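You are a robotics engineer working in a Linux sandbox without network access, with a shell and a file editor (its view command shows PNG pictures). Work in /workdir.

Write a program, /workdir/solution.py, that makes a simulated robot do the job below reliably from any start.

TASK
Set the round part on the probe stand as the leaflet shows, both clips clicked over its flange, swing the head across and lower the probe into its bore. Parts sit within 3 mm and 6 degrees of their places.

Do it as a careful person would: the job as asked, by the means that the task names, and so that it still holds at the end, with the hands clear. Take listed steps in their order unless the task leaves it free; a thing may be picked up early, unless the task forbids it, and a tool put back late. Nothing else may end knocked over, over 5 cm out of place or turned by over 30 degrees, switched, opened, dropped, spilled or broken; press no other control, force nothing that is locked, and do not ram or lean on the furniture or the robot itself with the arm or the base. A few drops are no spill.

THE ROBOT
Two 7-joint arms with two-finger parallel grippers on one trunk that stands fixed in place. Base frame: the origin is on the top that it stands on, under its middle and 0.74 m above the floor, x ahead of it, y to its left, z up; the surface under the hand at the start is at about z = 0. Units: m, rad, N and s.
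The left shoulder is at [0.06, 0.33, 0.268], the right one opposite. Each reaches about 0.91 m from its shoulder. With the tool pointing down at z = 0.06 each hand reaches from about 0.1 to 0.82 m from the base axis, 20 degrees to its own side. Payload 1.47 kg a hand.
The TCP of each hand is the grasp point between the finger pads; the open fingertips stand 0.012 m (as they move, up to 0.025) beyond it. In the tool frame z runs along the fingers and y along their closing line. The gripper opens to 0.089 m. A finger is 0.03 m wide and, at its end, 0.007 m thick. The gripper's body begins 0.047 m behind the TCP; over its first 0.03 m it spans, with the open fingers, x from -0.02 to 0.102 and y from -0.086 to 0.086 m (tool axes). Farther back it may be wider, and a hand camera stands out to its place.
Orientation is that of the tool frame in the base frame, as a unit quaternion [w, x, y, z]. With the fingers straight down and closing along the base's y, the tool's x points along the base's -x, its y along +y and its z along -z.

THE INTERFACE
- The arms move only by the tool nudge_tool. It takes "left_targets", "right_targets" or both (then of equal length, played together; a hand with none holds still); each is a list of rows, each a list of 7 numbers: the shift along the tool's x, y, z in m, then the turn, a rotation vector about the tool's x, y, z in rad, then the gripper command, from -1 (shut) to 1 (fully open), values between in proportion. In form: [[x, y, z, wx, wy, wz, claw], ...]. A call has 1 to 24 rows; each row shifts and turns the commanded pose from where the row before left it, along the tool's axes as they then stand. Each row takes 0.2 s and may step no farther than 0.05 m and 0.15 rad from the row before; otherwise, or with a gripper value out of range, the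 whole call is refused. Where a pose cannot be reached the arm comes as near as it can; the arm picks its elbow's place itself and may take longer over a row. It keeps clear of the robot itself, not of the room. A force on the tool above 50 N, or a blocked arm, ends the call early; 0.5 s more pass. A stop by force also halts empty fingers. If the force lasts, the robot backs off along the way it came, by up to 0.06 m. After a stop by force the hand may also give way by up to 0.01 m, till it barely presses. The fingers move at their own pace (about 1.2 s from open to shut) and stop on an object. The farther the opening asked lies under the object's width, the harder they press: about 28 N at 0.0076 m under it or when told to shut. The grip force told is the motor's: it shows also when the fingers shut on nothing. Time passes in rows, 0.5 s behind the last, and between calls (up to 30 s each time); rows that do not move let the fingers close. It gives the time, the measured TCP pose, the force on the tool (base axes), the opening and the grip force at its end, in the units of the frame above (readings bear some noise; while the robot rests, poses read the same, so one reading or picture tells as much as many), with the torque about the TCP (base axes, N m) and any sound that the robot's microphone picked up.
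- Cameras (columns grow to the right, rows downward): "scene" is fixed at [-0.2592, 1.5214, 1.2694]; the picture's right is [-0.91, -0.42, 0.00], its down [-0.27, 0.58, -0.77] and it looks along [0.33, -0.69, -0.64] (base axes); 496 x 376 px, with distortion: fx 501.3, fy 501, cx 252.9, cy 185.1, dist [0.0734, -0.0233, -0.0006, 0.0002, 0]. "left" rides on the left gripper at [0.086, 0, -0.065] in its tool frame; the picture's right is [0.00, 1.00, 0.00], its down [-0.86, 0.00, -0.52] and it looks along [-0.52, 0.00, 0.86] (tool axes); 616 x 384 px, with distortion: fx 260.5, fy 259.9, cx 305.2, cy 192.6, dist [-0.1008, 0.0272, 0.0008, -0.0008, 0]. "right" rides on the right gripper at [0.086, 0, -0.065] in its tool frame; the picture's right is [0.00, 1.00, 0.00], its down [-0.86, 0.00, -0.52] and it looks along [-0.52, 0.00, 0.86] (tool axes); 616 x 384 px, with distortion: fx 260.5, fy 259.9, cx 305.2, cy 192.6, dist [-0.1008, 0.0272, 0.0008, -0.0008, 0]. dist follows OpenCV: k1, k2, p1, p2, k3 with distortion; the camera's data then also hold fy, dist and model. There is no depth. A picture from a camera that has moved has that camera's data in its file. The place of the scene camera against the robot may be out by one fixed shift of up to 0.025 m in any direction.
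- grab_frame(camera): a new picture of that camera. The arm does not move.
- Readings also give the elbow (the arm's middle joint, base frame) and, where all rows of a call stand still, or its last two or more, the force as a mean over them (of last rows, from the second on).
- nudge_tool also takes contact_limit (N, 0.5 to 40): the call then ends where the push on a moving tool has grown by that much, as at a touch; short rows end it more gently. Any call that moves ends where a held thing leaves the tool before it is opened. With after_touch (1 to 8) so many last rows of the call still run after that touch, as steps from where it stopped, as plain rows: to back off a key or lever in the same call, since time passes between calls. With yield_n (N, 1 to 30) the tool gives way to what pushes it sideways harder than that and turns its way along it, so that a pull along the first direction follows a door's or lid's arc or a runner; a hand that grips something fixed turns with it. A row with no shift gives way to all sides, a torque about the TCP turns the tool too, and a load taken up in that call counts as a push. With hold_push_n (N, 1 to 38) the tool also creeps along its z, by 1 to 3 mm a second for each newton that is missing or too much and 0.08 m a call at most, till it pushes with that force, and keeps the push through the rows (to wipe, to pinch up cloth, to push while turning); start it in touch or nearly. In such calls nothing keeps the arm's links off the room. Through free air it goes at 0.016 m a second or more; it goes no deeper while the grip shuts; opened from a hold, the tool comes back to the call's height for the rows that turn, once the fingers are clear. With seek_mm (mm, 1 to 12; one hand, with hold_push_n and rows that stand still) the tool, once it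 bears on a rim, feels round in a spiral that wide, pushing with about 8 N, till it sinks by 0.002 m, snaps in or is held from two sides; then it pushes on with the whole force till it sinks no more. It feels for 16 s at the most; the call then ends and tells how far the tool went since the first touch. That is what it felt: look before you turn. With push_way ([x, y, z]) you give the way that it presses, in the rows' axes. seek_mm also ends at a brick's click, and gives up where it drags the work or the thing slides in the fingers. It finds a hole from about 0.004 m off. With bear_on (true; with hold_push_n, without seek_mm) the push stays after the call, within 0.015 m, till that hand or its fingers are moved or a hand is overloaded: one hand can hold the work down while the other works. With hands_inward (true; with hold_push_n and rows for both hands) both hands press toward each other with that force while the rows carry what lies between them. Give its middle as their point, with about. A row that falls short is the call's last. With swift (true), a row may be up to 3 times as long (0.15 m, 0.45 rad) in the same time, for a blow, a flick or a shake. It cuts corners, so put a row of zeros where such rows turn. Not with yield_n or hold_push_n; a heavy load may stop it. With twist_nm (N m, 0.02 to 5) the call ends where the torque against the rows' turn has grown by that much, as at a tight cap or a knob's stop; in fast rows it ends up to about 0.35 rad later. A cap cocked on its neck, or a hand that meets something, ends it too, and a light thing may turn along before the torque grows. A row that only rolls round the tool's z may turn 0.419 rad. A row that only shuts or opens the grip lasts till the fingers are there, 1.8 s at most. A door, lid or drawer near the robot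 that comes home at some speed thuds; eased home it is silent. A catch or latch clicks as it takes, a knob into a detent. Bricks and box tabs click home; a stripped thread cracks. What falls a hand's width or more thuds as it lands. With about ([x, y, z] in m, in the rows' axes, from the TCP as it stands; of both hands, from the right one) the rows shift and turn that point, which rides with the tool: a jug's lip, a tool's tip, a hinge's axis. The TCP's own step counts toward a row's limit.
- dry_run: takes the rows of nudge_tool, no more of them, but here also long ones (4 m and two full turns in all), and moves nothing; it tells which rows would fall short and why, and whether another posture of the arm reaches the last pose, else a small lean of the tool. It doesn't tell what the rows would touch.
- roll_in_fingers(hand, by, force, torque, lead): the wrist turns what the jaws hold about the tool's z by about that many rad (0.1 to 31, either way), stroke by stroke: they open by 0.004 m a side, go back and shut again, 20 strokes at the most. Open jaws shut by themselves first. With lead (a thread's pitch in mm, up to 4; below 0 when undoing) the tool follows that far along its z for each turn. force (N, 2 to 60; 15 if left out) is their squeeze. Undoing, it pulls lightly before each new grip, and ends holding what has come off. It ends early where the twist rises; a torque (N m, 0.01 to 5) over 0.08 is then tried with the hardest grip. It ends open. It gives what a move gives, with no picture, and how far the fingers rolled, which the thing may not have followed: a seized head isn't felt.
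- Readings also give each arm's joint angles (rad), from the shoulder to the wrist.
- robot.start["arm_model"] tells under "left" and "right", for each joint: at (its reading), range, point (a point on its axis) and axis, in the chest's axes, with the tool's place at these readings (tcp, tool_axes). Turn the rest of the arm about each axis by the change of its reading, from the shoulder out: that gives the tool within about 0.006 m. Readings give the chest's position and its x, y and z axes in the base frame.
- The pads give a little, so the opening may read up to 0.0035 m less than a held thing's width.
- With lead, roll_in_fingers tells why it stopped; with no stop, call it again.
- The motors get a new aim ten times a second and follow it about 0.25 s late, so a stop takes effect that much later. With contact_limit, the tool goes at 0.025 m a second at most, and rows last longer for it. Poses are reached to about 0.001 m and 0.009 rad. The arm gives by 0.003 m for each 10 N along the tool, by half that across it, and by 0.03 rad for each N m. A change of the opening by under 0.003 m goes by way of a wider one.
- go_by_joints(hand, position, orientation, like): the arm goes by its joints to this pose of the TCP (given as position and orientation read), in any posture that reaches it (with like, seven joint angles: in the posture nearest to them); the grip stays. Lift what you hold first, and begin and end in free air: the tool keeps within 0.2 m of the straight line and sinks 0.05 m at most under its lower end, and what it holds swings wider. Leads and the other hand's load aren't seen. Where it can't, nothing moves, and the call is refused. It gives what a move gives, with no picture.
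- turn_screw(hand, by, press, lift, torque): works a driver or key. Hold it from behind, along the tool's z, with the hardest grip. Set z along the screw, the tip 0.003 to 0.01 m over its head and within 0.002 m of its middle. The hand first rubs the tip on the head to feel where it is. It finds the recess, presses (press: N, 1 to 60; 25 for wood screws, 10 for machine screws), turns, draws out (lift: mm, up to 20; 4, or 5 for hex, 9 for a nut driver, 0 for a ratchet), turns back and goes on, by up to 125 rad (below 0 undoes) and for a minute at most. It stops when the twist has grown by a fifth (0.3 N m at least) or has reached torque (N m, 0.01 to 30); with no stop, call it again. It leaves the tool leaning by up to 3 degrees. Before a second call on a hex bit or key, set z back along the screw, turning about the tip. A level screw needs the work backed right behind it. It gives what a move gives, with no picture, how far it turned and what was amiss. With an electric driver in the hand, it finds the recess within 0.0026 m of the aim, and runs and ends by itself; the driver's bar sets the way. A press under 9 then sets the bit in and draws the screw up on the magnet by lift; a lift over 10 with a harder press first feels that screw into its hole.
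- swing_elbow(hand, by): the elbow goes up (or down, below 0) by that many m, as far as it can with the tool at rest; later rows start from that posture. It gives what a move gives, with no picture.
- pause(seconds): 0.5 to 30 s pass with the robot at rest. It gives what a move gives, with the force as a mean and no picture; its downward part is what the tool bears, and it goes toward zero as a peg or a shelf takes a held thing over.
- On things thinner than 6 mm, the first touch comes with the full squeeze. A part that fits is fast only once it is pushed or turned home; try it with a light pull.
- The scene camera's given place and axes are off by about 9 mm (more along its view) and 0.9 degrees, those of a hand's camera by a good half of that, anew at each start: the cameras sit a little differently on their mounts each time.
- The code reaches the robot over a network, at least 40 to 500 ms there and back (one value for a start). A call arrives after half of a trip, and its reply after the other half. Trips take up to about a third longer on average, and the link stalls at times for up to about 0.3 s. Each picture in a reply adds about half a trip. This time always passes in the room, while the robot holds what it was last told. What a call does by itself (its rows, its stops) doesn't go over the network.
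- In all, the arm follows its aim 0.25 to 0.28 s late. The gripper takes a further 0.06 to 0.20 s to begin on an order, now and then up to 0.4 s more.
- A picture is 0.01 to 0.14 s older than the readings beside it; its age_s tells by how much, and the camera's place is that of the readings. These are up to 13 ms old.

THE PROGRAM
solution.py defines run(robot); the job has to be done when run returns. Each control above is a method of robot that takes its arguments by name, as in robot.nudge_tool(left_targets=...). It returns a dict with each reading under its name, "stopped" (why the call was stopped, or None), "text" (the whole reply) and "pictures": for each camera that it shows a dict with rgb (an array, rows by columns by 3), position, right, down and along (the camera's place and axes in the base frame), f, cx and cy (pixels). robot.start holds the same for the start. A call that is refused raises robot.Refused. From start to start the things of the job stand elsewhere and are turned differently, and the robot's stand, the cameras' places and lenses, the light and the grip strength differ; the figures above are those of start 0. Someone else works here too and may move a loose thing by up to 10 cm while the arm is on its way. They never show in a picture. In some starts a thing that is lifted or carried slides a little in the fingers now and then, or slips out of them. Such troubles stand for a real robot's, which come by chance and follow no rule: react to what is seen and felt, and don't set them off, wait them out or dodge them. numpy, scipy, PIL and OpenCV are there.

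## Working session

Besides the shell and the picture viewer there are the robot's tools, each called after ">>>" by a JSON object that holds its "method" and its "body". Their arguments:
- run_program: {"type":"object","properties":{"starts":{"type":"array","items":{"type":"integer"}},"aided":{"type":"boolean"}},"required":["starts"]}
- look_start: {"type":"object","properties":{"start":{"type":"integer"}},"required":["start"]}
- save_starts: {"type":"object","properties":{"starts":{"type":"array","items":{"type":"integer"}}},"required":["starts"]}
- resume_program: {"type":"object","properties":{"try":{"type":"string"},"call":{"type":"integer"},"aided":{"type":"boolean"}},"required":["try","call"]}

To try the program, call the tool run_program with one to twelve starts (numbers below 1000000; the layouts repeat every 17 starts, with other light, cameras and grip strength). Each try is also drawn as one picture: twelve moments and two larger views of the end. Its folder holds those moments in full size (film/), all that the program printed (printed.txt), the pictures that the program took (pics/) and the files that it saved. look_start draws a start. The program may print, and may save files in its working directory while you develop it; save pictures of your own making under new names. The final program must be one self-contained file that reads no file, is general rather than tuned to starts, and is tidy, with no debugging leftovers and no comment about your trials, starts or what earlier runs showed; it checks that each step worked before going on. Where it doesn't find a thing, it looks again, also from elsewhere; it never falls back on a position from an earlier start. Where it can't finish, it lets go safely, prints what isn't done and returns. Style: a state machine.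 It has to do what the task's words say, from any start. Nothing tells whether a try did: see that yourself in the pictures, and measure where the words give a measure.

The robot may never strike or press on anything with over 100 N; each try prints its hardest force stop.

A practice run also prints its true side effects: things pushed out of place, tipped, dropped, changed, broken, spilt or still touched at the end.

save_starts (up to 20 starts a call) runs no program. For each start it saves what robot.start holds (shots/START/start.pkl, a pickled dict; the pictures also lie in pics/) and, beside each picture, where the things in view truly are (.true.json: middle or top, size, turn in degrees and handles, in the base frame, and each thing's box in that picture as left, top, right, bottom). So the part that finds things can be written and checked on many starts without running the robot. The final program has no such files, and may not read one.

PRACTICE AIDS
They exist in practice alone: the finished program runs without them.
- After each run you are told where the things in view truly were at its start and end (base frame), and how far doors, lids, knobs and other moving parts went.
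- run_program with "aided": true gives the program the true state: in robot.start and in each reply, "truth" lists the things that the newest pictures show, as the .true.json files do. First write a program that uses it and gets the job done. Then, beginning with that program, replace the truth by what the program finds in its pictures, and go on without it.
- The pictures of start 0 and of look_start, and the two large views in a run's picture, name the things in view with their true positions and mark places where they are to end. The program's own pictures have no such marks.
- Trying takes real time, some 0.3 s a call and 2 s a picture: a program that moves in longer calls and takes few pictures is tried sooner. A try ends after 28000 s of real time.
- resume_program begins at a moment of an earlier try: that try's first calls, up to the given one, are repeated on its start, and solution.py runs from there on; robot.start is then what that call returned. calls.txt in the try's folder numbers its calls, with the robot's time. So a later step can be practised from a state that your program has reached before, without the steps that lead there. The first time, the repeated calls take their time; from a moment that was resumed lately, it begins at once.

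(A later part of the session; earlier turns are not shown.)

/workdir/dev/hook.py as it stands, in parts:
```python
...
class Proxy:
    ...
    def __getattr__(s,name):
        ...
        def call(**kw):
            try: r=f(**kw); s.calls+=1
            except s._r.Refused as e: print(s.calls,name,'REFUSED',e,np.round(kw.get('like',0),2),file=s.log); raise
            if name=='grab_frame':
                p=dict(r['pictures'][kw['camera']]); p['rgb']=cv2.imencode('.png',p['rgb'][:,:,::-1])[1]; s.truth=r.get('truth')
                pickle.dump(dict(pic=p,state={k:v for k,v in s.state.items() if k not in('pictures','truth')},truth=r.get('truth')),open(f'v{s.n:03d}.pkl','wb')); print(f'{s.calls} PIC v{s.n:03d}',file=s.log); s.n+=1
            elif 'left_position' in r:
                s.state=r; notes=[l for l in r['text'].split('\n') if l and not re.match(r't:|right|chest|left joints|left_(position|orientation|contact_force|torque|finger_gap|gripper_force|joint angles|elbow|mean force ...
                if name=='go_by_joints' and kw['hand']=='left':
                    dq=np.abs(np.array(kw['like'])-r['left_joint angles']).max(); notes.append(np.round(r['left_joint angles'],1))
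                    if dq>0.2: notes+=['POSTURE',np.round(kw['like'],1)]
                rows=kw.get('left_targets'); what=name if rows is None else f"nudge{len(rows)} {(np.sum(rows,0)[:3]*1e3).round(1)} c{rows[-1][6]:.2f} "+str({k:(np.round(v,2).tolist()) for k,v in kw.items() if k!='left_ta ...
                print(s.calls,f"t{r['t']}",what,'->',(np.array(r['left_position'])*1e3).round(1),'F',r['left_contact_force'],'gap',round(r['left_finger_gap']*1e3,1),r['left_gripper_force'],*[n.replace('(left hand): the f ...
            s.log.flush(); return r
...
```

>>> {"method": "run_program", "body": {"starts": [34,35,40,42,44,39]}}

```text
start 34: the program crashed; ended at 399 s after 226 calls; force stops 0; side effects: none; picture: runs/029_start34/film.png
truly, at the start (base frame, m): glass insert middle [0.332, 0.675, 0.007], turned 53.0 degrees; round part middle [0.126, 0.548, 0.012], turned -125.0 degrees; centring pin middle [0.351, 0.215, 0.019], turned -169.0 degrees; centring pin middle [0.081, 0.405, 0.019], turned -157.0 degrees; centring pin middle [0.16, 0.37, 0.006], turned -149.0 degrees; stage clip middle [0.198, 0.33, 0.007], turned -29.0 degrees; stage clip middle [0.348, 0.356, 0.007], turned -23.0 degrees; leaflet middle [0.623, -0.115, 0.133], turned -90.0 degrees; blue mandrel middle [0.058, 0.75, 0.025], turned 90.0 degrees; blue mandrel middle [0.112, 0.75, 0.025], turned 90.0 degrees; blue mandrel middle [0.058, 0.804, 0.025], turned 90.0 degrees; datum ball middle [0.166, 0.75, 0.031], turned 90.0 degrees; blue mandrel middle [0.112, 0.804, 0.025], turned 90.0 degrees; datum ball middle [0.166, 0.804, 0.031], turned 90.0 degrees; carrying knob middle [-0.01, 0.818, 0.02], turned 90.0 degrees; mandrel holder middle [0.139, 0.777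, 0.01], turned -90.0 degrees
truly, at the end (base frame, m): glass insert middle [0.264, 0.518, 0.042], turned -22.0 degrees; round part middle [0.126, 0.548, 0.012], turned -125.0 degrees; centring pin middle [0.299, 0.518, 0.047], turned 97.0 degrees; centring pin middle [0.081, 0.405, 0.019], turned -157.0 degrees; centring pin middle [0.239, 0.543, 0.047], turned 54.0 degrees; stage clip middle [0.198, 0.33, 0.007], turned -29.0 degrees; stage clip middle [0.348, 0.356, 0.007], turned -23.0 degrees; pin holder middle [0.269, 0.34, 0.01], turned -90.0 degrees; swivel column middle [0.386, 0.518, 0.118], turned to 0.0 degrees (shut 0.0, open 90.0); blue mandrel middle [0.112, 0.75, 0.025], turned 90.0 degrees; blue mandrel middle [0.058, 0.75, 0.025], turned 90.0 degrees; datum ball middle [0.166, 0.75, 0.031], turned 90.0 degrees; small probe head middle [0.37, 0.6, 0.2], slid to 0.0 (shut 0.0, open 0.05); mandrel holder middle [0.139, 0.777, 0.01], turned -90.0 degrees; blue bezel middle [0.276, 0.088, 0.004], turned -90.0 degrees; datum ball middle [0.22, 0.804, 0.031], turned 90.0 degrees
truly, parts that move: small probe head slides from 0 (shut) to 50 (open) mm: 0 at the start, 0 to 0 on the way, 0 at the end; swivel column turns from 0 (shut) to 90 (open) degrees: 0 at the start, 0 to 0 on the way, 0 at the end
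n
setback: the arm is held up on its route
Traceback (most recent call last):
  File "solution.py", line 2053, in run
    t0=time.time(); job,state=begin(robot,RESUME); job.run(state); print('real',round(time.time()-t0),'cpu',round(time.process_time()),'seated',sum(x.thing is not None for x in job.seats))
                                                   ~~~~~~~^^^^^^^
  File "solution.py", line 1674, in run
    state = self.step(state)
  File "solution.py", line 2018, in step
    try: nxt=state()
             ~~~~~^^
  File "solution.py", line 1809, in inspect
    pictures += self.lookout.look_round(points, count, without=[thing], earlier=pictures)
                ~~~~~~~~~~~~~~~~~~~~~~~^^^^^^^^^^^^^^^^^^^^^^^^^^^^^^^^^^^^^^^^^^^^^^^^^^
  File "solution.py", line 1187, in look_round
    pictures.append(self.look(points, distance, earlier=[*earlier, *pictures], without=without))
                    ~~~~~~~~~^^^^^^^^^^^^^^^^^^^^^^^^^^^^^^^^^^^^^^^^^^^^^^^^^^^^^^^^^^^^^^^^^^
  File "solution.py", line 1179, in look
    self.pilot.travel(joints, hand_spheres(self.arm.gap))
    ~~~~~~~~~~~~~~~~~^^^^^^^^^^^^^^^^^^^^^^^^^^^^^^^^^^^^
  File "solution.py", line 701, in travel
    if not self.take_leg(stop):
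           ~~~~~~~~~~~~~^^^^^^
  File "solution.py", line 692, in take_leg
    if not self.arm.follow(poses[2::2], contact_limit=10):
           ~~~~~~~~~~~~~~~^^^^^^^^^^^^^^^^^^^^^^^^^^^^^^^
  File "solution.py", line 607, in follow
    return all(self.nudge(steps[k:k + 24], **options) for k in range(0, len(steps), 24))
  File "solution.py", line 607, in <genexpr>
    return all(self.nudge(steps[k:k + 24], **options) for k in range(0, len(steps), 24))
               ~~~~~~~~~~^^^^^^^^^^^^^^^^^^^^^^^^^^^^
  File "solution.py", line 595, in nudge
    self.reply = self.robot.nudge_tool(**{f"{self.side}_targets": rows}, **options)
                 ~~~~~~~~~~~~~~~~~~~~~^^^^^^^^^^^^^^^^^^^^^^^^^^^^^^^^^^^^^^^^^^^^^
  File "solution.py", line 1983, in call
    try: r=f(**kw); s.calls+=1
           ~^^^^^^
Refused: row 1 steps farther than a row can; nothing moved

start 35: the program ran to its end; ended at 368 s after 221 calls; force stops 0; side effects: none; picture: runs/029_start35/film.png
truly, at the start (base frame, m): glass insert middle [0.248, 0.472, 0.007], turned -74.0 degrees; round part middle [0.412, 0.451, 0.012], turned 124.0 degrees; centring pin middle [0.135, 0.239, 0.019], turned 46.0 degrees; centring pin middle [0.434, 0.239, 0.019], turned -155.0 degrees; centring pin middle [0.364, 0.024, 0.019], turned -148.0 degrees; stage clip middle [0.167, 0.078, 0.007], turned 103.0 degrees; stage clip middle [0.134, 0.111, 0.007], turned -176.0 degrees; small probe head middle [0.37, 0.4, 0.2], slid to 0.0 (shut 0.0, open 0.05); swivel column middle [0.386, 0.318, 0.118], turned to 0.0 degrees (shut 0.0, open 90.0); leaflet middle [0.609, 0.245, 0.133], turned -94.0 degrees; clear window ring middle [0.436, -0.129, 0.004], turned 90.0 degrees; datum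 ball middle [0.22, 0.604, 0.031], turned 90.0 degrees; leaflet middle [0.393, 0.785, 0.133], turned -90.0 degrees; blue bezel middle [0.276, -0.112, 0.004], turned -90.0 degrees; pin holder middle [0.229, 0.129, 0.01], turned -60.0 degrees; mandrel holder middle [0.139, 0.577, 0.01], turned -90.0 degrees
truly, at the end (base frame, m): glass insert middle [0.264, 0.317, 0.042], turned 177.0 degrees; round part middle [0.412, 0.451, 0.012], turned 124.0 degrees; centring pin middle [0.3, 0.318, 0.047], turned -137.0 degrees; centring pin middle [0.239, 0.343, 0.047], turned 112.0 degrees; centring pin middle [0.239, 0.293, 0.047], turned 78.0 degrees; stage clip middle [0.167, 0.078, 0.007], turned 103.0 degrees; stage clip middle [0.134, 0.111, 0.007], turned -176.0 degrees; swivel column middle [0.386, 0.318, 0.118], turned to 0.0 degrees (shut 0.0, open 90.0); pin holder middle [0.229, 0.129, 0.01], turned -60.0 degrees; small probe head middle [0.37, 0.4, 0.2], slid to 0.0 (shut 0.0, open 0.05); datum ball middle [0.166, 0.55, 0.031], turned 90.0 degrees; blue mandrel middle [0.112, 0.55, 0.025], turned 90.0 degrees; mandrel holder middle [0.139, 0.577, 0.01], turned -90.0 degrees; datum ball middle [0.22, 0.604, 0.031], turned 90.0 degrees; datum ball middle [0.166, 0.604, 0.031], turned 90.0 degrees; leaflet middle [0.609, 0.245, 0.133], turned -94.0 degrees
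truly, parts that move: small probe head slides from 0 (shut) to 50 (open) mm: 0 at the start, 0 to 0 on the way, 0 at the end; swivel column turns from 0 (shut) to 90 (open) degrees: 0 at the start, 0 to 0 on the way, 0 at the end
setback: no place to look from
setback: no place to look from
setback: no place to look from
setback: no place to look from
setback: no place to look from
setback: no place to look from
setback: no place to look from
setback: no place to look from
setback: no place to look from
setback: no place to look from
not done: setting the round part, setting the left clip, setting the right clip, swinging the head across and lowering the probe
real 433 cpu 48 seated 4

start 40: the program ran to its end; ended at 1021 s after 547 calls; force stops 0; side effects: none; picture: runs/029_start40/film.png
truly, at the start (base frame, m): glass insert middle [0.172, 0.484, 0.007], turned 33.0 degrees; round part middle [0.354, 0.5, 0.012], turned 59.0 degrees; centring pin middle [0.28, 0.265, 0.019], turned -64.0 degrees; centring pin middle [0.314, 0.045, 0.019], turned 74.0 degrees; centring pin middle [0.38, 0.193, 0.019], turned -103.0 degrees; stage clip middle [0.067, 0.25, 0.01], turned -113.0 degrees; stage clip middle [0.393, 0.267, 0.007], turned 23.0 degrees; leaflet middle [0.623, -0.265, 0.133], turned -90.0 degrees; blue mandrel middle [0.058, 0.654, 0.025], turned 90.0 degrees; carrying knob middle [-0.01, 0.73, 0.02], turned 90.0 degrees; blue mandrel middle [0.112, 0.654, 0.025], turned 90.0 degrees; clear window ring middle [0.436, -0.079, 0.004], turned 90.0 degrees; carrying knob middle [-0.01, 0.668, 0.02], turned 90.0 degrees; datum ball middle [0.166, 0.654, 0.031], turned 90.0 degrees; blue mandrel middle [0.058, 0.6, 0.025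], turned 90.0 degrees; blue mandrel middle [0.112, 0.6, 0.025], turned 90.0 degrees
truly, at the end (base frame, m): round part middle [0.265, 0.367, 0.061], turned -132.0 degrees; centring pin middle [0.3, 0.368, 0.047], turned -149.0 degrees; centring pin middle [0.239, 0.342, 0.047], turned 96.0 degrees; centring pin middle [0.239, 0.393, 0.047], turned 105.0 degrees; stage clip middle [0.264, 0.408, 0.052], turned 0.0 degrees; stage clip middle [0.264, 0.327, 0.052], turned -179.0 degrees; small probe head middle [0.304, 0.352, 0.15], slid to 0.05 (shut 0.0, open 0.05); swivel column middle [0.386, 0.368, 0.118], turned to 90.0 degrees (shut 0.0, open 90.0); pin holder middle [0.269, 0.19, 0.01], turned -90.0 degrees; datum ball middle [0.22, 0.654, 0.031], turned 90.0 degrees; leaflet middle [0.596, 0.263, 0.133], turned -87.0 degrees; mandrel holder middle [0.139, 0.627, 0.01], turned -90.0 degrees
truly, parts that move: small probe head slides from 0 (shut) to 50 (open) mm: 0 at the start, 0 to 50 on the way, 50 at the end; swivel column turns from 0 (shut) to 90 (open) degrees: 0 at the start, 0 to 90 on the way, 90 at the end
setback: the clip is not where it was
setback: no clip is to be seen
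done: the part is clipped to the stand and the probe is in its bore
real 1101 cpu 117 seated 7

start 42: the program ran to its end; ended at 997 s after 528 calls; force stops 1, the hardest at 57 N; side effects: none; picture: runs/029_start42/film.png
truly, at the start (base frame, m): glass insert middle [0.379, 0.482, 0.007], turned 31.0 degrees; round part middle [0.168, 0.769, 0.012], turned -67.0 degrees; centring pin middle [0.238, 0.523, 0.012], turned -69.0 degrees; centring pin middle [0.309, 0.311, 0.019], turned 180.0 degrees; centring pin middle [0.272, 0.348, 0.006], turned 166.0 degrees; stage clip middle [0.244, 0.33, 0.007], turned -178.0 degrees; stage clip middle [0.154, 0.651, 0.007], turned -67.0 degrees; blue mandrel middle [0.058, 0.85, 0.025], turned 90.0 degrees; blue mandrel middle [0.112, 0.85, 0.025], turned 90.0 degrees; datum ball middle [0.166, 0.85, 0.031], turned 90.0 degrees; blue mandrel middle [0.058, 0.904, 0.025], turned 90.0 degrees; blue mandrel middle [0.112, 0.904, 0.025], turned 90.0 degrees; small probe head middle [0.37, 0.7, 0.2], slid to 0.0 (shut 0.0, open 0.05); mandrel holder middle [0.139, 0.877, 0.01], turned -90.0 degrees; datum ball middle [0.166, 0.904, 0.031], turned 90.0 degrees; carrying knob middle [-0.01, 0.918, 0.02], turned 90.0 degrees
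truly, at the end (base frame, m): round part middle [0.265, 0.622, 0.061], turned -65.0 degrees; centring pin middle [0.3, 0.619, 0.047], turned 101.0 degrees; centring pin middle [0.239, 0.593, 0.047], turned -7.0 degrees; centring pin middle [0.238, 0.644, 0.047], turned -175.0 degrees; stage clip middle [0.264, 0.659, 0.052], turned -1.0 degrees; small probe head middle [0.304, 0.603, 0.15], slid to 0.05 (shut 0.0, open 0.05); swivel column middle [0.386, 0.618, 0.118], turned to 89.9 degrees (shut 0.0, open 90.0); pin holder middle [0.269, 0.442, 0.01], turned -91.0 degrees; leaflet middle [0.565, 0.466, 0.133], turned -96.0 degrees; datum ball middle [0.166, 0.85, 0.031], turned 90.0 degrees; blue bezel middle [0.276, 0.188, 0.004], turned -90.0 degrees; blue mandrel middle [0.112, 0.85, 0.025], turned 90.0 degrees
truly, parts that move: small probe head slides from 0 (shut) to 50 (open) mm: 0 at the start, 0 to 50 on the way, 50 at the end; swivel column turns from 0 (shut) to 90 (open) degrees: 0 at the start, 0 to 90 on the way, 89.9 at the end
setback: the arm stopped on its way (stopped (left hand): the force on the tool passed its limit at 57 N (the readings are from after the stop); the commanded pose is now the measured one)
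setback: the right clip does not sit as it should
setback: the clip does not go into its hole
done: the part is clipped to the stand and the probe is in its bore
real 1064 cpu 100 seated 7

start 44: the program ran to its end; ended at 754 s after 447 calls; force stops 0; side effects: none; picture: runs/029_start44/film.png
truly, at the start (base frame, m): glass insert middle [0.318, 0.694, 0.007], turned -121.0 degrees; round part middle [0.152, 0.658, 0.012], turned 5.0 degrees; centring pin middle [0.252, 0.266, 0.006], turned -8.0 degrees; centring pin middle [0.146, 0.481, 0.019], turned 25.0 degrees; centring pin middle [0.32, 0.235, 0.019], turned 79.0 degrees; stage clip middle [0.373, 0.256, 0.007], turned 52.0 degrees; stage clip middle [0.205, 0.387, 0.007], turned 177.0 degrees; leaflet middle [0.623, -0.115, 0.133], turned -90.0 degrees; blue mandrel middle [0.058, 0.75, 0.025], turned 90.0 degrees; blue mandrel middle [0.112, 0.75, 0.025], turned 90.0 degrees; blue mandrel middle [0.058, 0.804, 0.025], turned 90.0 degrees; datum ball middle [0.166, 0.75, 0.031], turned 90.0 degrees; blue mandrel middle [0.112, 0.804, 0.025], turned 90.0 degrees; clear window ring middle [0.436, 0.071, 0.004], turned 90.0 degrees; datum ball middle [0.166, 0.804, 0.031], turned 90.0 degrees; carrying knob middle [-0.01, 0.818, 0.02], turned 90.0 degrees
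truly, at the end (base frame, m): round part middle [0.265, 0.519, 0.061], turned -62.0 degrees; centring pin middle [0.239, 0.493, 0.047], turned -133.0 degrees; centring pin middle [0.239, 0.544, 0.047], turned -6.0 degrees; stage clip middle [0.264, 0.558, 0.052], turned 0.0 degrees; small probe head middle [0.304, 0.503, 0.15], slid to 0.05 (shut 0.0, open 0.05); swivel column middle [0.386, 0.518, 0.118], turned to 89.7 degrees (shut 0.0, open 90.0); pin holder middle [0.274, 0.349, 0.01], turned -97.0 degrees; leaflet middle [0.6, 0.455, 0.133], turned -90.0 degrees
truly, parts that move: small probe head slides from 0 (shut) to 50 (open) mm: 0 at the start, 0 to 50 on the way, 50 at the end; swivel column turns from 0 (shut) to 90 (open) degrees: 0 at the start, 0 to 90 on the way, 89.7 at the end
setback: the right clip has sprung out again
done: the part is clipped to the stand and the probe is in its bore
real 858 cpu 90 seated 7

start 39: the program ran to its end; ended at 1444 s after 735 calls; force stops 0; side effects: none; picture: runs/029_start39/film.png
truly, at the start (base frame, m): glass insert middle [0.112, 0.231, 0.007], turned 2.0 degrees; round part middle [0.357, 0.496, 0.012], turned -131.0 degrees; centring pin middle [0.417, 0.164, 0.019], turned -115.0 degrees; centring pin middle [0.163, 0.271, 0.019], turned 70.0 degrees; centring pin middle [0.097, 0.116, 0.019], turned -163.0 degrees; stage clip middle [0.361, 0.089, 0.007], turned -101.0 degrees; stage clip middle [0.162, 0.159, 0.007], turned 26.0 degrees; small probe head middle [0.37, 0.4, 0.2], slid to 0.0 (shut 0.0, open 0.05); swivel column middle [0.386, 0.318, 0.118], turned to 0.0 degrees (shut 0.0, open 90.0); datum ball middle [0.22, 0.604, 0.031], turned 90.0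 degrees; leaflet middle [0.392, 0.785, 0.133], turned -90.0 degrees; leaflet middle [0.571, 0.224, 0.133], turned -87.0 degrees; pin holder middle [0.269, 0.14, 0.01], turned -90.0 degrees; mandrel holder middle [0.139, 0.577, 0.01], turned -90.0 degrees; clear window ring middle [0.436, -0.129, 0.004], turned 90.0 degrees; blue bezel middle [0.276, -0.112, 0.004], turned -90.0 degrees
truly, at the end (base frame, m): glass insert middle [0.264, 0.318, 0.042], turned -41.0 degrees; round part middle [0.264, 0.318, 0.061], turned -44.0 degrees; centring pin middle [0.3, 0.318, 0.047], turned -64.0 degrees; centring pin middle [0.239, 0.292, 0.047], turned -170.0 degrees; centring pin middle [0.239, 0.343, 0.047], turned -38.0 degrees; stage clip middle [0.51, -0.133, 0.007], turned -36.0 degrees; stage clip middle [0.264, 0.359, 0.052], turned -1.0 degrees; small probe head middle [0.37, 0.4, 0.2], slid to 0.0 (shut 0.0, open 0.05); swivel column middle [0.386, 0.318, 0.118], turned to 0.0 degrees (shut 0.0, open 90.0); pin holder middle [0.269, 0.14, 0.01], turned -90.0 degrees; leaflet middle [0.571, 0.224, 0.133], turned -87.0 degrees; datum ball middle [0.22, 0.604, 0.031], turned 90.0 degrees; blue mandrel middle [0.112, 0.55, 0.025], turned 90.0 degrees; mandrel holder middle [0.139, 0.577, 0.01], turned -90.0 degrees
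truly, parts that move: small probe head slides from 0 (shut) to 50 (open) mm: 0 at the start, 0 to 0 on the way, 0 at the end; swivel column turns from 0 (shut) to 90 (open) degrees: 0 at the start, 0 to 0 on the way, 0 at the end
setback: the arm is held up on its route
setback: the arm stopped on its way (stopped (left hand): the held thing left the tool; the commanded pose is now the measured one)
setback: the arm stopped on its way (stopped (left hand): the held thing left the tool; the commanded pose is now the measured one)
setback: the fingers cannot get at the clip
setback: the clip is not where it was
setback: no clip is to be seen
setback: no clip is to be seen
setback: the clip is not where it was
setback: the clip is not where it was
setback: no clip is to be seen
setback: no clip is to be seen
setback: the clip is not where it was
setback: the clip is not where it was
not done: setting the right clip, swinging the head across and lowering the probe
real 1493 cpu 196 seated 6
```

```bash
cd /workdir; W=250 ./lg 029_start34 | grep '^#' | grep -v STATE | tail -22;  W=250 ./lg 029_start34 212 | grep -v '^#'
```

```text
# height -0.1 -> -0.1 lim 3.1 off [ 0.5 -0.2]
# check centring pin 1 0.67 [ 0.1 0.3 -1.2 1.1 0. -0. ]
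# centring pin q0.87 mid [ 80.6 406.1 18.5] tilt 0.0 axis 74 x -178/0
# plan centring pin 2 [239. 544.] 3.8 lean 60 60 width 12.0 lift [13. 24. 48.] at [-27.2 -0. 32.4]
# SETBACK the fingers touched something on their way to the centring pin
# holder q0.76 mid [268.5 340.7 10. ] tilt 0.0 axis 0 x 0/0
# centring pin q0.73 mid [160.4 371.1 6. ] tilt 90.0 axis 121 x 31/44
# plan the table [389. 210.] 8.8 lean 26 26 width 37.0 lift [-0. 0. 45.] at [ 9. 18.5 21.2]
# load [-0.1 -0.1 -0. ] [ 0. -0.1 -0. ]
# load [ 0.2 -0. 0.6] [ 0. -0.1 0. ]
# centring pin q0.78 mid [371.8 215.2 6. ] tilt 90.0 axis 160 x -110/41
# plan centring pin 2 [239. 544.] 4.2 lean 10 80 width 12.0 lift [-0. -0. 45.] at [-23.7 -0. 27.1]
# load [-0.2 0.2 -0. ] [0. 1.6 0. ]
# load [-2.2 -0.3 0.1] [-0. 0.1 0. ]
# height 3.6 -> 3.6 lim 8.0 off [-0.2 0.1]
# check centring pin 2 0.64 [ 0.3 0.3 -0.3 -0.6 -0.4 -0. ]
# centring pin q0.86 mid [ 80.6 406.2 18.5] tilt 0.0 axis 59 x 11/-0
# plan centring pin 3 [239. 493.] 4.4 lean 40 40 width 12.0 lift [-5. 27. 48.] at [13.5 -0. 39.5]
# SETBACK the fingers touched something on their way to the centring pin
# centring pin q0.88 mid [ 80.6 406.3 18.5] tilt 0.0 axis 58 x 153/0
# plan centring pin 3 [239. 493.] 4.5 lean 30 30 width 12.0 lift [-0. 0. 45.] at [ 7.5 -0. 41.6]
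# SETBACK the arm is held up on its route
212 t375.7 go -> [184.4 377.6 90.8] F [0.0, 0.7, -0.3] gap 88.8 0.1 [ 1.8 0.6 -1.7 2.7 0.3 1.4 2.5]
213 PIC v055
214 t378.2 go -> [ 97.9 552.4 168.2] F [-0.8, 0.2, 0.5] gap 88.8 0.1 [ 1.6 0.8 -1.5 3. -0.5 1.2 2.6]
215 t381.3 go -> [ 26.4 499.1 91.4] F [0.6, 0.4, -0.7] gap 88.8 0.2 [-0.4 0.7 -1.5 2.5 0.6 1.7 2.7]
216 PIC v056
217 t386.4 nudge1 [0. 0. 0.] c-0.55 -> [ 26.7 499.2 91.2] F [0.5, 0.3, -0.4] gap 19.9 0.1
218 t390.1 go -> [123.7 453.7 171.5] F [0.3, -0.3, 0.1] gap 19.9 0.1 [-0.3 -0.8 -0.6 2.8 -0.3 1.7 0.3]
218 go REFUSED it found no way there; nothing moved [-0.38 -0.89 -0.78 3.04 -0.54 1.47 0.3 ]
219 t394.5 nudge12 [ 0.4 0.3 100. ] c-0.55 {lim10} -> [ 95.2 426.4 99.5] F [0.0, 0.2, 0.1] gap 19.9 0.1 left hand out of reach, approached as far as the arm can: row 11 (row 11: the arm would meet the robot's body; short by 0.009 m and 0.0 rad)
219 go REFUSED it found no way there; nothing moved [-0.12 -0.39 -0.93 2.75 -0.19 1.54 1.1 ]
219 go REFUSED it found no way there; nothing moved [-0.25 -0.62 -0.82 2.87 -0.33 1.51 0.69]
220 t398.1 nudge12 [-11.5 10.4 -6.1] c-0.55 {lim10} -> [ 95.2 426.5 99.6] F [0.6, -0.4, 0.0] gap 19.9 0.0
220 go REFUSED it found no way there; nothing moved [-0.12 -0.39 -0.93 2.75 -0.19 1.54 1.1 ]
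220 go REFUSED it found no way there; nothing moved [-0.25 -0.62 -0.82 2.87 -0.33 1.51 0.69]
220 nudge_tool REFUSED row 1 steps farther than a row can; nothing moved 0
```

```bash
cd /workdir && W=200 ./lg 029_start42 | grep '^#' | grep -v STATE | tail -48 | grep -v '# load';  grep -n "57 N" runs/029_start42/log.txt | cut -c1-30
```

```text
# plan centring pin 3 [239. 593.] 1.4 lean 0 0 width 12.0 lift [-0. 0. 45.] at [-9. 0. 41.4]
# height -0.2 -> -0.2 lim 2.0 off [-0.3 -0.2]
# check centring pin 3 0.61 [ 0.5 0.5 0. -0.1 0.1 -0. ]
# round part q0.76 mid [167.8 769.5 12. ] tilt 0.0 axis 79 x 47/-0
# plan the round part [264. 618.] 1.4 lean 0 0 width 36.6 lift [-0. 0. 45.] at [ 0. 0. 37.2]
# height 0.0 -> 0.0 lim 2.0 off [0.2 0.5]
# check the round part 0.63 [-0. 0.2 0. -0.9 -1.5 -0. ]
# holder q0.73 mid [268.6 440.5 10. ] tilt 0.0 axis 0 x 0/0
# clip q0.58 mid [154.9 650.9 7.5] tilt 89.2 axis -123 x 148/-5
# plan the left clip [264. 668.] 3.5 lean 1 90 width 16.0 lift [ 0. -0. 45.] at [-52.5 -0. 19. ]
# height 10.2 -> 0.0 lim 4.0 off [-0.6 -0.1]
# check the left clip 0.53 [-0.6 -0.1 -1. -1.3 -0.6 -0.5]
# holder q0.73 mid [268.9 440.3 10. ] tilt 0.0 axis 0 x 0/0
# clip q0.62 mid [244.1 329.7 6.9] tilt 87.3 axis 127 x 38/-4
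# plan the holder [239. 394.] 4.8 lean 7 80 width 16.0 lift [ 0. 0. 45.] at [-51.9 0. 29. ]
# height -0.3 -> -0.3 lim 2.0 off [ 0.2 -0. ]
# clip q0.57 mid [249.2 395.6 31.8] tilt 5.8 axis -105 x -3/1
# plan the right clip [264. 568.] 2.1 lean 20 20 width 16.0 lift [-0. -4. 45.] at [13.9 -0. 49.6]
# height 9.4 -> -1.6 lim 4.0 off [-0. -2.4]
# SETBACK the right clip does not sit as it should
# check the right clip 0.58 [ 0.8 1.3 -1.2 0.8 -0.3 8.3]
# clip q0.53 mid [261. 578.2 51.2] tilt 7.4 axis -0 x 94/1
# plan the right clip [264. 568.] 1.5 lean 7 0 width 16.0 lift [ 0. -0. 45.] at [ 0. 0. 62.5]
# height 10.4 -> 8.3 lim 4.0 off [ 6.7 -0.5]
# SETBACK the clip does not go into its hole
# height 8.0 -> -2.6 lim 2.0 off [ 0. -0.5]
# clip q0.55 mid [260.9 577.2 51. ] tilt 1.6 axis -2 x 106/0
# plan the right clip [264. 568.] 1.5 lean 11 10 width 16.0 lift [ 1. 0. 45.] at [ 7. 0. 60.4]
# height 8.6 -> -1.5 lim 4.0 off [ 0.1 -0.4]
# check the right clip 0.55 [ 0.5 0.3 -0.8 1.3 -0.7 0.2]
# head 0.82 [-0.1 -0.4] now [90.9 -0. ]
# head 0.78 [90. -0.6] now [89.8 49.9]
# head 0.8 [ 90. -49.7] now [90. 49.7]
111:79 t165.6 go_by_joints -> 
112:# SETBACK the arm stopped 
114:80 t167.0 go_by_joints -> 
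115:81 t169.6 go_by_joints -> 
116:82 t170.7 go_by_joints -> 
119:84 t172.4 nudge2 [-0.  0. 
120:85 t175.1 nudge7 [13.7  0.
121:86 t176.7 nudge5 [ 2.3 -0.
122:87 t178.3 nudge1 [0. 0. 0.
123:88 t181.2 nudge7 [-15.4   
126:89 t183.1 go_by_joints -> 
127:90 t185.2 nudge1 [0. 0. 0.
129:92 t188.5 go_by_joints -> 
131:94 t191.4 go_by_joints -> 
132:95 t193.7 go_by_joints -> 
133:96 t194.9 go_by_joints -> 
137:98 t198.2 go_by_joints -> 
138:99 t200.7 go_by_joints -> 
139:100 t202.5 go_by_joints ->
141:102 t205.9 go_by_joints ->
143:104 t209.2 go_by_joints ->
149:106 t216.3 nudge1 [0. 0. 0
150:107 t218.4 go_by_joints ->
151:108 t219.5 go_by_joints ->
152:109 t221.1 go_by_joints ->
153:110 t222.3 go_by_joints ->
154:111 t223.7 go_by_joints ->
155:112 t225.1 go_by_joints ->
156:113 t227.1 go_by_joints ->
158:115 t230.9 nudge10 [-33.2 
159:116 t232.4 nudge1 [0. 0. 0
162:118 t235.8 nudge7 [ 33.2  
164:119 t238.0 go_by_joints ->
165:120 t239.3 go_by_joints ->
166:121 t241.0 go_by_joints ->
167:122 t243.2 go_by_joints ->
170:124 t244.8 nudge2 [ 0. -0.
171:125 t247.2 nudge6 [ 5.9 -0
172:126 t249.6 nudge8 [ 2.3  0
174:127 t251.0 nudge1 [0. 0. 0
175:128 t254.0 nudge8 [ -8.2  
177:129 t257.1 go_by_joints ->
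178:130 t259.1 go_by_joints ->
179:131 t261.1 nudge1 [0. 0. 0
181:133 t264.4 go_by_joints ->
183:135 t267.7 go_by_joints ->
189:137 t272.8 nudge1 [0. 0. 0
190:138 t275.9 go_by_joints ->
191:139 t277.4 go_by_joints ->
193:141 t281.0 nudge10 [-28.9 
194:142 t282.6 nudge1 [0. 0. 0
197:144 t285.9 nudge7 [ 28.9  
199:145 t288.0 go_by_joints ->
200:146 t289.0 go_by_joints ->
201:147 t292.2 go_by_joints ->
203:148 t294.6 go_by_joints ->
204:149 t296.6 go_by_joints ->
205:150 t297.9 go_by_joints ->
208:152 t299.6 nudge2 [ 0. -0.
209:153 t301.7 nudge5 [-18.   
210:154 t304.2 nudge11 [-12.  
212:155 t305.4 nudge1 [0. 0. 0
213:156 t308.2 nudge7 [ 27.9  
215:157 t309.9 go_by_joints ->
216:158 t313.3 go_by_joints ->
217:159 t315.3 nudge1 [0. 0. 0
219:161 t317.4 go_by_joints ->
220:162 t318.6 go_by_joints ->
221:163 t319.8 go_by_joints ->
222:164 t321.6 go_by_joints ->
224:166 t323.8 go_by_joints ->
225:167 t325.2 go_by_joints ->
226:168 t326.7 go_by_joints ->
227:169 t328.1 go_by_joints ->
232:171 t330.5 go_by_joints ->
233:172 t332.5 go_by_joints ->
235:174 t335.9 go_by_joints ->
237:176 t339.2 go_by_joints ->
241:178 t342.8 go_by_joints ->
243:180 t346.0 go_by_joints ->
245:182 t348.7 go_by_joints ->
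246:183 t350.8 go_by_joints ->
252:185 t360.1 nudge1 [0. 0. 0
253:186 t363.2 go_by_joints ->
254:187 t366.1 go_by_joints ->
255:188 t367.2 go_by_joints ->
257:190 t370.8 nudge10 [-28.9 
258:191 t372.2 nudge1 [0. 0. 0
261:193 t375.6 nudge7 [ 28.9  
263:194 t376.8 go_by_joints ->
264:195 t380.7 go_by_joints ->
265:196 t381.9 go_by_joints ->
268:198 t383.6 nudge2 [-0. -0.
269:199 t386.3 nudge7 [-25.7  
270:200 t388.1 nudge5 [-5.   0
271:201 t389.4 nudge1 [0. 0. 0
272:202 t392.4 nudge8 [ 29.   
274:203 t394.1 go_by_joints ->
275:204 t396.2 go_by_joints ->
276:205 t398.2 nudge1 [0. 0. 0
278:207 t401.6 go_by_joints ->
280:209 t405.3 go_by_joints ->
286:211 t410.9 nudge1 [0. 0. 0
287:212 t412.8 go_by_joints ->
289:214 t416.3 nudge10 [ 7.8  
290:215 t417.7 nudge1 [0. 0. 0
293:217 t421.0 nudge7 [ -7.8  
295:218 t422.6 go_by_joints ->
296:219 t425.2 go_by_joints ->
299:221 t426.9 nudge2 [ 0. -0.
300:222 t429.3 nudge6 [-33.4  
301:223 t431.7 nudge8 [-13.4  
303:224 t432.9 nudge1 [0. 0. 0
304:225 t435.9 nudge8 [46.8  0
306:226 t437.3 go_by_joints ->
307:227 t438.9 go_by_joints ->
308:228 t440.4 go_by_joints ->
309:229 t442.4 nudge1 [0. 0. 0
311:231 t445.0 go_by_joints ->
313:233 t447.3 go_by_joints ->
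314:234 t449.6 go_by_joints ->
319:236 t451.7 go_by_joints ->
320:237 t453.8 go_by_joints ->
322:239 t457.1 go_by_joints ->
324:241 t460.1 go_by_joints ->
330:243 t464.3 nudge1 [0. 0. 0
331:244 t469.4 go_by_joints ->
333:246 t473.0 nudge10 [-0.  0
334:247 t474.6 nudge1 [0. 0. 0
337:249 t477.9 nudge7 [  0.  -
339:250 t479.1 go_by_joints ->
340:251 t482.1 go_by_joints ->
343:253 t483.8 nudge2 [ 0. -0.
344:254 t485.9 nudge5 [-0.  0.
345:255 t488.8 nudge11 [-0.6  
347:256 t490.5 nudge1 [0. 0. 0
348:257 t493.5 nudge8 [  0.   
350:258 t495.1 go_by_joints ->
351:259 t497.0 nudge1 [0. 0. 0
353:261 t500.6 go_by_joints ->
355:263 t502.6 go_by_joints ->
356:264 t505.9 go_by_joints ->
357:265 t507.2 go_by_joints ->
362:267 t509.2 go_by_joints ->
363:268 t510.8 go_by_joints ->
364:269 t512.2 go_by_joints ->
366:271 t514.5 go_by_joints ->
367:272 t517.0 go_by_joints ->
369:274 t519.9 go_by_joints ->
370:275 t523.6 go_by_joints ->
376:277 t527.8 nudge1 [0. 0. 0
377:278 t530.4 go_by_joints ->
379:280 t534.0 nudge10 [-0. -0
380:281 t535.4 nudge1 [0. 0. 0
383:283 t538.7 nudge7 [  0.   
385:284 t540.0 go_by_joints ->
386:285 t541.8 go_by_joints ->
389:287 t543.5 nudge2 [-0. -0.
390:288 t545.5 nudge5 [ 0. -0.
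391:289 t548.7 nudge13 [-0.6 -
393:290 t549.8 nudge1 [0. 0. 0
394:291 t552.7 nudge7 [ -0.  -
396:292 t554.2 go_by_joints ->
397:293 t556.0 nudge1 [0. 0. 0
399:295 t558.3 go_by_joints ->
400:296 t559.3 go_by_joints ->
401:297 t561.0 go_by_joints ->
402:298 t562.8 go_by_joints ->
404:300 t564.9 go_by_joints ->
405:301 t566.7 go_by_joints ->
406:302 t568.1 go_by_joints ->
407:303 t569.5 go_by_joints ->
412:305 t571.7 go_by_joints ->
413:306 t573.4 go_by_joints ->
415:308 t576.9 go_by_joints ->
417:310 t580.2 go_by_joints ->
421:312 t582.2 go_by_joints ->
422:313 t583.8 go_by_joints ->
424:315 t587.7 go_by_joints ->
426:317 t591.2 go_by_joints ->
432:319 t596.7 nudge1 [0. 0. 0
433:320 t598.7 go_by_joints ->
434:321 t600.2 go_by_joints ->
436:323 t603.8 nudge10 [-0.6 -
437:324 t605.2 nudge1 [0. 0. 0
440:326 t608.5 nudge7 [  0.6  
442:327 t610.0 go_by_joints ->
443:328 t614.0 go_by_joints ->
444:329 t618.1 go_by_joints ->
445:330 t619.5 go_by_joints ->
448:332 t621.2 nudge2 [-0. -0.
449:333 t623.3 nudge5 [-28.   
450:334 t624.9 nudge11 [-19.5 
451:335 t627.3 nudge8 [0. 0. 0
453:336 t628.9 nudge1 [0. 0. 0
454:337 t631.9 nudge8 [45.  -0
456:338 t633.4 go_by_joints ->
457:339 t635.1 go_by_joints ->
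458:340 t637.0 nudge1 [0. 0. 0
460:342 t639.8 go_by_joints ->
461:343 t641.5 go_by_joints ->
462:344 t642.5 go_by_joints ->
464:346 t645.7 go_by_joints ->
465:347 t649.2 go_by_joints ->
470:349 t651.5 go_by_joints ->
471:350 t652.9 go_by_joints ->
472:351 t655.1 go_by_joints ->
473:352 t657.0 go_by_joints ->
475:354 t660.5 go_by_joints ->
477:356 t663.5 go_by_joints ->
478:357 t665.9 go_by_joints ->
479:358 t667.1 go_by_joints ->
483:360 t670.4 go_by_joints ->
485:362 t672.8 go_by_joints ->
486:363 t675.5 go_by_joints ->
488:365 t678.5 go_by_joints ->
489:366 t681.0 go_by_joints ->
495:368 t686.5 nudge1 [0. 0. 0
496:369 t689.2 go_by_joints ->
497:370 t691.7 go_by_joints ->
498:371 t692.8 go_by_joints ->
500:373 t696.4 nudge10 [ 5.7  
501:374 t697.8 nudge1 [0. 0. 0
504:376 t701.2 nudge7 [ -5.7  
506:377 t703.5 go_by_joints ->
507:378 t706.1 go_by_joints ->
508:379 t708.1 go_by_joints ->
509:380 t709.2 go_by_joints ->
512:382 t710.8 nudge2 [-0.  0.
513:383 t712.9 nudge5 [-27.6  
514:384 t715.6 nudge11 [-19.2 
516:385 t717.3 nudge1 [0. 0. 0
517:386 t720.3 nudge8 [44.5 -0
519:387 t722.4 go_by_joints ->
520:388 t725.1 go_by_joints ->
521:389 t727.1 nudge1 [0. 0. 0
523:391 t730.2 go_by_joints ->
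524:392 t732.6 go_by_joints ->
526:394 t735.4 go_by_joints ->
527:395 t737.5 go_by_joints ->
528:396 t739.6 go_by_joints ->
534:398 t746.9 nudge1 [0. 0. 0
535:399 t748.6 go_by_joints ->
537:401 t752.1 nudge10 [14.5 -
538:402 t753.8 nudge1 [0. 0. 0
541:404 t757.1 nudge7 [-14.5  
543:405 t759.0 go_by_joints ->
544:406 t760.5 go_by_joints ->
547:408 t762.2 nudge2 [-1.4  0
548:409 t764.3 nudge5 [ 9.3  0
549:410 t766.0 nudge11 [ 7.   
550:411 t768.4 nudge8 [0. 0. 0
551:412 t772.5 nudge8 [0. 0. 0
553:413 t773.8 nudge1 [0. 0. 0
554:414 t776.8 nudge8 [-14.7  
556:415 t778.1 go_by_joints ->
557:416 t780.1 nudge1 [0. 0. 0
559:418 t782.5 go_by_joints ->
560:419 t784.9 go_by_joints ->
562:421 t787.2 go_by_joints ->
563:422 t789.2 go_by_joints ->
565:424 t792.3 go_by_joints ->
566:425 t794.0 go_by_joints ->
568:427 t796.2 go_by_joints ->
569:428 t798.8 go_by_joints ->
576:430 t801.0 go_by_joints ->
578:432 t803.3 go_by_joints ->
579:433 t805.2 go_by_joints ->
581:435 t810.3 go_by_joints ->
587:437 t816.4 nudge1 [0. 0. 0
588:438 t819.8 go_by_joints ->
590:440 t823.4 nudge10 [-5.7  
591:441 t825.0 nudge1 [0. 0. 0
594:443 t828.4 nudge7 [  5.7  
596:444 t829.5 go_by_joints ->
597:445 t830.6 go_by_joints ->
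600:447 t832.4 nudge2 [0. 0. 0
601:448 t834.5 nudge5 [ 0.  0.
602:449 t836.1 nudge11 [-0.  -
603:450 t838.5 nudge8 [0. 0. 0
604:451 t855.5 nudge8 [0. 0. 0
608:452 t858.0 nudge6 [ -0.1  
609:453 t859.2 go_by_joints ->
610:454 t860.2 go_by_joints ->
613:456 t861.9 nudge2 [0. 0. 0
614:457 t864.0 nudge5 [-3.6  0
615:458 t865.7 nudge11 [-2.5 -
616:459 t868.1 nudge8 [0. 0. 0
617:460 t870.3 nudge8 [0. 0. 0
619:461 t871.5 nudge1 [0. 0. 0
620:462 t874.5 nudge8 [  6.1  
623:463 t876.0 go_by_joints ->
624:464 t878.0 nudge1 [0. 0. 0
626:466 t880.7 go_by_joints ->
628:468 t884.9 go_by_joints ->
634:470 t892.1 nudge1 [0. 0. 0
635:471 t893.9 go_by_joints ->
636:472 t896.6 go_by_joints ->
638:474 t900.2 nudge10 [ 8.2 -
639:475 t901.8 nudge1 [0. 0. 0
642:477 t905.1 nudge7 [ -8.2  
644:478 t906.3 go_by_joints ->
645:479 t907.5 go_by_joints ->
648:481 t909.2 nudge2 [ 0.  0.
649:482 t911.4 nudge5 [ 4.9  0
650:483 t913.1 nudge11 [ 3.4 -
651:484 t915.4 nudge8 [0. 0. 0
653:485 t916.8 nudge1 [0. 0. 0
654:486 t919.8 nudge8 [ -8.3  
656:487 t921.7 go_by_joints ->
657:488 t923.7 nudge1 [0. 0. 0
659:490 t926.3 go_by_joints ->
660:491 t928.0 go_by_joints ->
661:492 t929.4 go_by_joints ->
663:494 t931.5 go_by_joints ->
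664:495 t934.7 go_by_joints ->
669:497 t936.7 go_by_joints ->
670:498 t938.5 go_by_joints ->
672:500 t941.1 go_by_joints ->
674:502 t943.6 nudge1 [0. 0. 0
675:503 t945.1 go_by_joints ->
677:505 t948.7 nudge10 [ 0. -0
678:506 t950.2 nudge1 [0. 0. 0
679:507 t959.1 nudge24 [  -6.8
680:508 t960.7 nudge1 [0. 0. 0
681:509 t963.5 nudge7 [ -0.   
684:510 t965.1 go_by_joints ->
685:511 t966.9 nudge1 [0. 0. 0
687:513 t969.4 go_by_joints ->
689:515 t971.9 nudge1 [0. 0. 0
690:516 t974.4 go_by_joints ->
692:518 t978.8 nudge10 [ 0.  0
693:519 t980.4 nudge1 [0. 0. 0
694:520 t985.9 nudge24 [-0.7 -
695:521 t987.8 nudge1 [0. 0. 0
696:522 t990.8 nudge8 [ -0.   
699:523 t992.2 go_by_joints ->
700:524 t993.8 nudge1 [0. 0. 0
702:526 t996.2 go_by_joints ->
```

```bash
cd /workdir && sed -i "s/r't:|right|chest/r't:|stops so far|right|chest/" dev/hook.py && sed -i "s/s\/  \*\/ \/g'/s\/stops so far: [^[]*N)\\\\?\/\/; s\/  *\/ \/g'/" lg; cat lg | tail -1 | cut -c1-400; grep -m1 -o 'stops so far.*' runs/029_start42/log.txt | cut -c1-150; W=330 ./lg 029_start42 56 88; W=300 ./lg 029_start42 407 414;  W=300 ./lg 029_start42 446 452
```

```text
sed 's/stopped in row . (left hand): it sank and bears again, or is held from two sides; the commanded pose is now the measured one/SANK/; s/.push_way.: \[[^]]*\]//; s/go_by_joints/go/; s/.contact_limit.: /lim/; s/the left tool went since the first touch/went/; s/stops so far: [^[]*N)\?//; s/  */ /g' /workdir/runs/$1*/log.txt | awk -v a=${2:-0} -v b=${3:-99999} '$1+0>0{c=$1+0} c>=a&&c<=b' | cut -c
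stops so far: 1, the hardest at 57 N stopped (left hand): the force on the tool passed its limit at 57 N (the readings are from after the stop); the c
56 t121.9 go -> [252.5 625.1 128.9] F [-0.1, 0.5, -0.3] gap 57.5 0.1 [-0.7 -0.3 -0.2 2.6 -0.3 0.8 -1.5]
57 t123.5 nudge1 [0. 0. 0.] c1.00 -> [252.7 625.4 129. ] F [0.1, 0.1, -0.8] gap 88.3 0.0
58 PIC v016
59 t125.9 go -> [205.3 627.8 106.7] F [0.0, -0.8, 0.8] gap 88.3 0.1 [-1.2 0. -0.1 2.4 0.4 1.2 -2.3] POSTURE [-1.4 0. 0.1 2.4 0.4 1.2 -2.3]
60 t127.4 go -> [191.3 656.1 71.6] F [-0.6, 0.0, 0.0] gap 88.3 0.1 [-1.8 0.3 0.2 2.3 0.7 1.2 -2.6]
61 PIC v017
62 t129.0 go -> [190. 657.2 89.6] F [0.0, 0.0, -0.1] gap 88.3 0.1 [-1.8 0.2 0.2 2.3 0.7 1.2 -2.6]
63 t131.3 go -> [262.2 611.5 130.1] F [0.0, 0.7, 0.0] gap 88.3 0.1 [-0.8 -0.5 -0.2 2.9 -0.4 0.3 -2.7]
64 PIC v018
# check the glass insert 0.64 [ 0.5 1.3 -0.9 -0.2 0.5 -0. ]
# STATE choose call 64
# STATE inspect call 64
65 t134.9 go -> [302.2 323.6 106.6] F [0.8, -0.1, -0.2] gap 88.3 0.1 [ 0.1 -0.5 0. 2.9 -0.1 0.9 -0.8]
66 PIC v019
67 t138.3 go -> [301.9 297.4 106.6] F [0.6, -0.3, -0.2] gap 88.3 0.1 [-0.1 -0.6 0.1 2.9 0.3 0.9 0.9]
68 PIC v020
69 t142.1 go -> [324.5 311.2 107. ] F [0.0, 0.3, 0.0] gap 88.3 0.2 [-0.3 -0.7 0.5 3. 0.5 0.7 2.9]
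70 PIC v021
# centring pin q0.75 mid [309.2 311.3 18.5] tilt 0.0 axis 49 x 85/-0
# STATE plan call 70
# plan centring pin 1 [299. 618.] 1.5 lean 20 20 width 12.0 lift [ 0. -0. 45.] at [16.2 0. 40.2]
# STATE pick call 70
71 t147.4 nudge1 [0. 0. 0.] c-0.55 -> [324.5 311.1 106.9] F [-0.2, 0.3, 0.2] gap 19.6 0.1
72 t152.7 go -> [309. 312.7 88. ] F [1.2, -0.1, 0.3] gap 19.6 0.1 [ 0.5 -0.5 -0.2 2.9 -0.6 0.9 -0.9]
73 PIC v022
74 t156.3 nudge10 [15.4 0. 42.3] c-0.55 {lim4.0} -> [308.9 312.8 43. ] F [0.4, -0.1, -0.2] gap 19.6 0.1
75 t157.8 nudge1 [0. 0. 0.] c-1.00 -> [308.9 312.7 43.1] F [0.7, 1.1, 0.5] gap 12.1 28.0
76 PIC v023
# load [-0.2 -0.4 -0. ] [-0. -1. -0.]
77 t161.2 nudge7 [-15.4 0. -42.3] c-1.00 {lim13.0} -> [309. 312.3 87.8] F [0.5, -0.5, -0.8] gap 12.1 28.2
# STATE put call 77
78 t162.5 go -> [306.8 295.1 134.4] F [0.1, 0.2, -0.1] gap 12.1 27.5 [ 0.5 -0.6 -0.1 2.8 -0.5 1. -1. ]
79 t165.6 go -> [339.2 467.5 183.8] F [-0.3, -0.6, -1.5] gap 12.1 28.2 (the readings are from after the stop); the commanded pose is now the measured one [-0.3 -0.3 -0.3 2.5 0.2 1.2 0.8] POSTURE [-0.8 -0.5 -0.2 2.6 0.2 0.9 2. ]
# SETBACK the arm stopped on its way (stopped (left hand): the force on the tool passed its limit at 57 N (the readings are from after the stop); the commanded pose is now the measured one)
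# STATE recover call 79
80 t167.0 go -> [322.3 426.2 175.9] F [-0.9, -0.9, -0.1] gap 12.1 28.0 [-0.2 -0.4 -0.2 2.5 0.1 1.3 0.6]
81 t169.6 go -> [308. 321.7 104.9] F [1.0, -0.6, 0.6] gap 12.1 27.7 [ 0.3 -0.5 -0.1 2.9 -0.4 0.9 -0.9]
82 t170.7 go -> [309.1 312.7 88.3] F [0.0, -0.2, -0.2] gap 12.1 27.9 [ 0.4 -0.5 -0.1 2.9 -0.5 0.8 -1. ]
83 PIC v024
# load [0.1 0. 0.9] [ 0. -1.2 0. ]
84 t172.4 nudge2 [-0. 0. 0.] c-1.00 {lim4.0} -> [309. 312.9 88.3] F [0.2, -0.2, -0.6] gap 12.1 27.7 
85 t175.1 nudge7 [13.7 0. 37.6] c-1.00 {lim4.0} -> [308.8 312.4 48.2] F [-0.1, -1.4, 0.3] gap 12.1 28.3 
86 t176.7 nudge5 [ 2.3 -0.5 7.2] c-1.00 {lim4.0} -> [309.9 312.2 43.3] F [0.0, 0.4, 0.4] gap 12.1 28.0 stopped in row 4 touch
87 t178.3 nudge1 [0. 0. 0.] c-0.59 -> [308.8 312. 43.2] F [-0.4, 0.8, 0.8] gap 17.5 0.0 
88 t181.2 nudge7 [-15.4 0.1 -42.1] c-0.59 {lim13.0} -> [309.5 312.7 88.2] F [0.9, 0.5, -0.8] gap 17.5 0.0 
# STATE choose call 88
# STATE inspect_holder call 88
407 PIC v105
# load [ 1.2 -0.1 3.1] [ 0. -0.6 -0. ]
408 t762.2 nudge2 [-1.4 0.1 -2.9] c-1.00 {lim4.0} -> [264.4 571.6 127.3] F [-0.2, -0.4, -1.4] gap 15.7 28.4 
409 t764.3 nudge5 [ 9.3 0. 26.4] c-1.00 {lim4.0} -> [263.6 570.9 99.1] F [0.3, -0.8, 0.2] gap 15.7 27.3 
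410 t766.0 nudge11 [ 7. 0.3 18.2] c-1.00 {lim4.0} -> [264.8 570.9 92. ] F [-1.0, 0.4, 0.0] gap 15.7 28.2 stopped in row 5 touch
411 t768.4 nudge8 [0. 0. 0.] c-1.00 {'hold_push_n': 6.0, } -> [264.5 570.8 91.6] F [-1.4, -1.6, 5.2] gap 15.7 27.9 
412 t772.5 nudge8 [0. 0. 0.] c-1.00 {'hold_push_n': 8.0, , 'seek_mm': 5} -> [263.9 569. 81.1] F [0.0, 0.4, -0.2] gap 15.7 27.9 went: [-0.0008, -0.0017, -0.0102] heard: snap K
# height 9.4 -> -1.6 lim 4.0 off [-0. -2.4]
413 t773.8 nudge1 [0. 0. 0.] c-0.50 -> [263.8 569. 81.1] F [1.4, -0.3, -0.5] gap 22.3 0.0 
414 t776.8 nudge8 [-14.7 0. -44.1] c-0.50 {lim13.0} -> [263.5 569.2 127.7] F [-0.3, -0.6, -0.2] gap 22.3 0.1 
# STATE check call 414
446 PIC v116
# load [-0. -0.1 0.2] [-0. -0. 0.]
447 t832.4 nudge2 [0. 0. 0.] c-1.00 {lim4.0} -> [264.1 568. 135.8] F [0.4, 0.6, 0.0] gap 15.9 28.0 
448 t834.5 nudge5 [ 0. 0. 28.] c-1.00 {lim4.0} -> [263.6 568.3 108.1] F [-0.1, 0.4, -0.8] gap 15.9 28.1 
449 t836.1 nudge11 [-0. -0. 19.5] c-1.00 {lim4.0} -> [263.9 568.5 101.3] F [0.2, -0.1, 1.5] gap 15.9 27.3 stopped in row 4 touch
450 t838.5 nudge8 [0. 0. 0.] c-1.00 {'hold_push_n': 6.0, } -> [264.6 568.2 101.3] F [-1.3, 0.9, 4.2] gap 15.9 27.5 
451 t855.5 nudge8 [0. 0. 0.] c-1.00 {'hold_push_n': 8.0, , 'seek_mm': 5} -> [270.3 567.8 99.2] F [0.6, 2.2, 6.9] gap 15.7 27.9 went: [0.0056, -0.0005, -0.0023] 
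# height 10.4 -> 8.3 lim 4.0 off [ 6.7 -0.5]
# SETBACK the clip does not go into its hole
# STATE recover call 451
452 t858.0 nudge6 [ -0.1 0.3 -36.7] c-1.00 {lim13.0} -> [268.4 565.4 131.2] F [0.8, -0.9, -0.2] gap 15.7 27.6 
```

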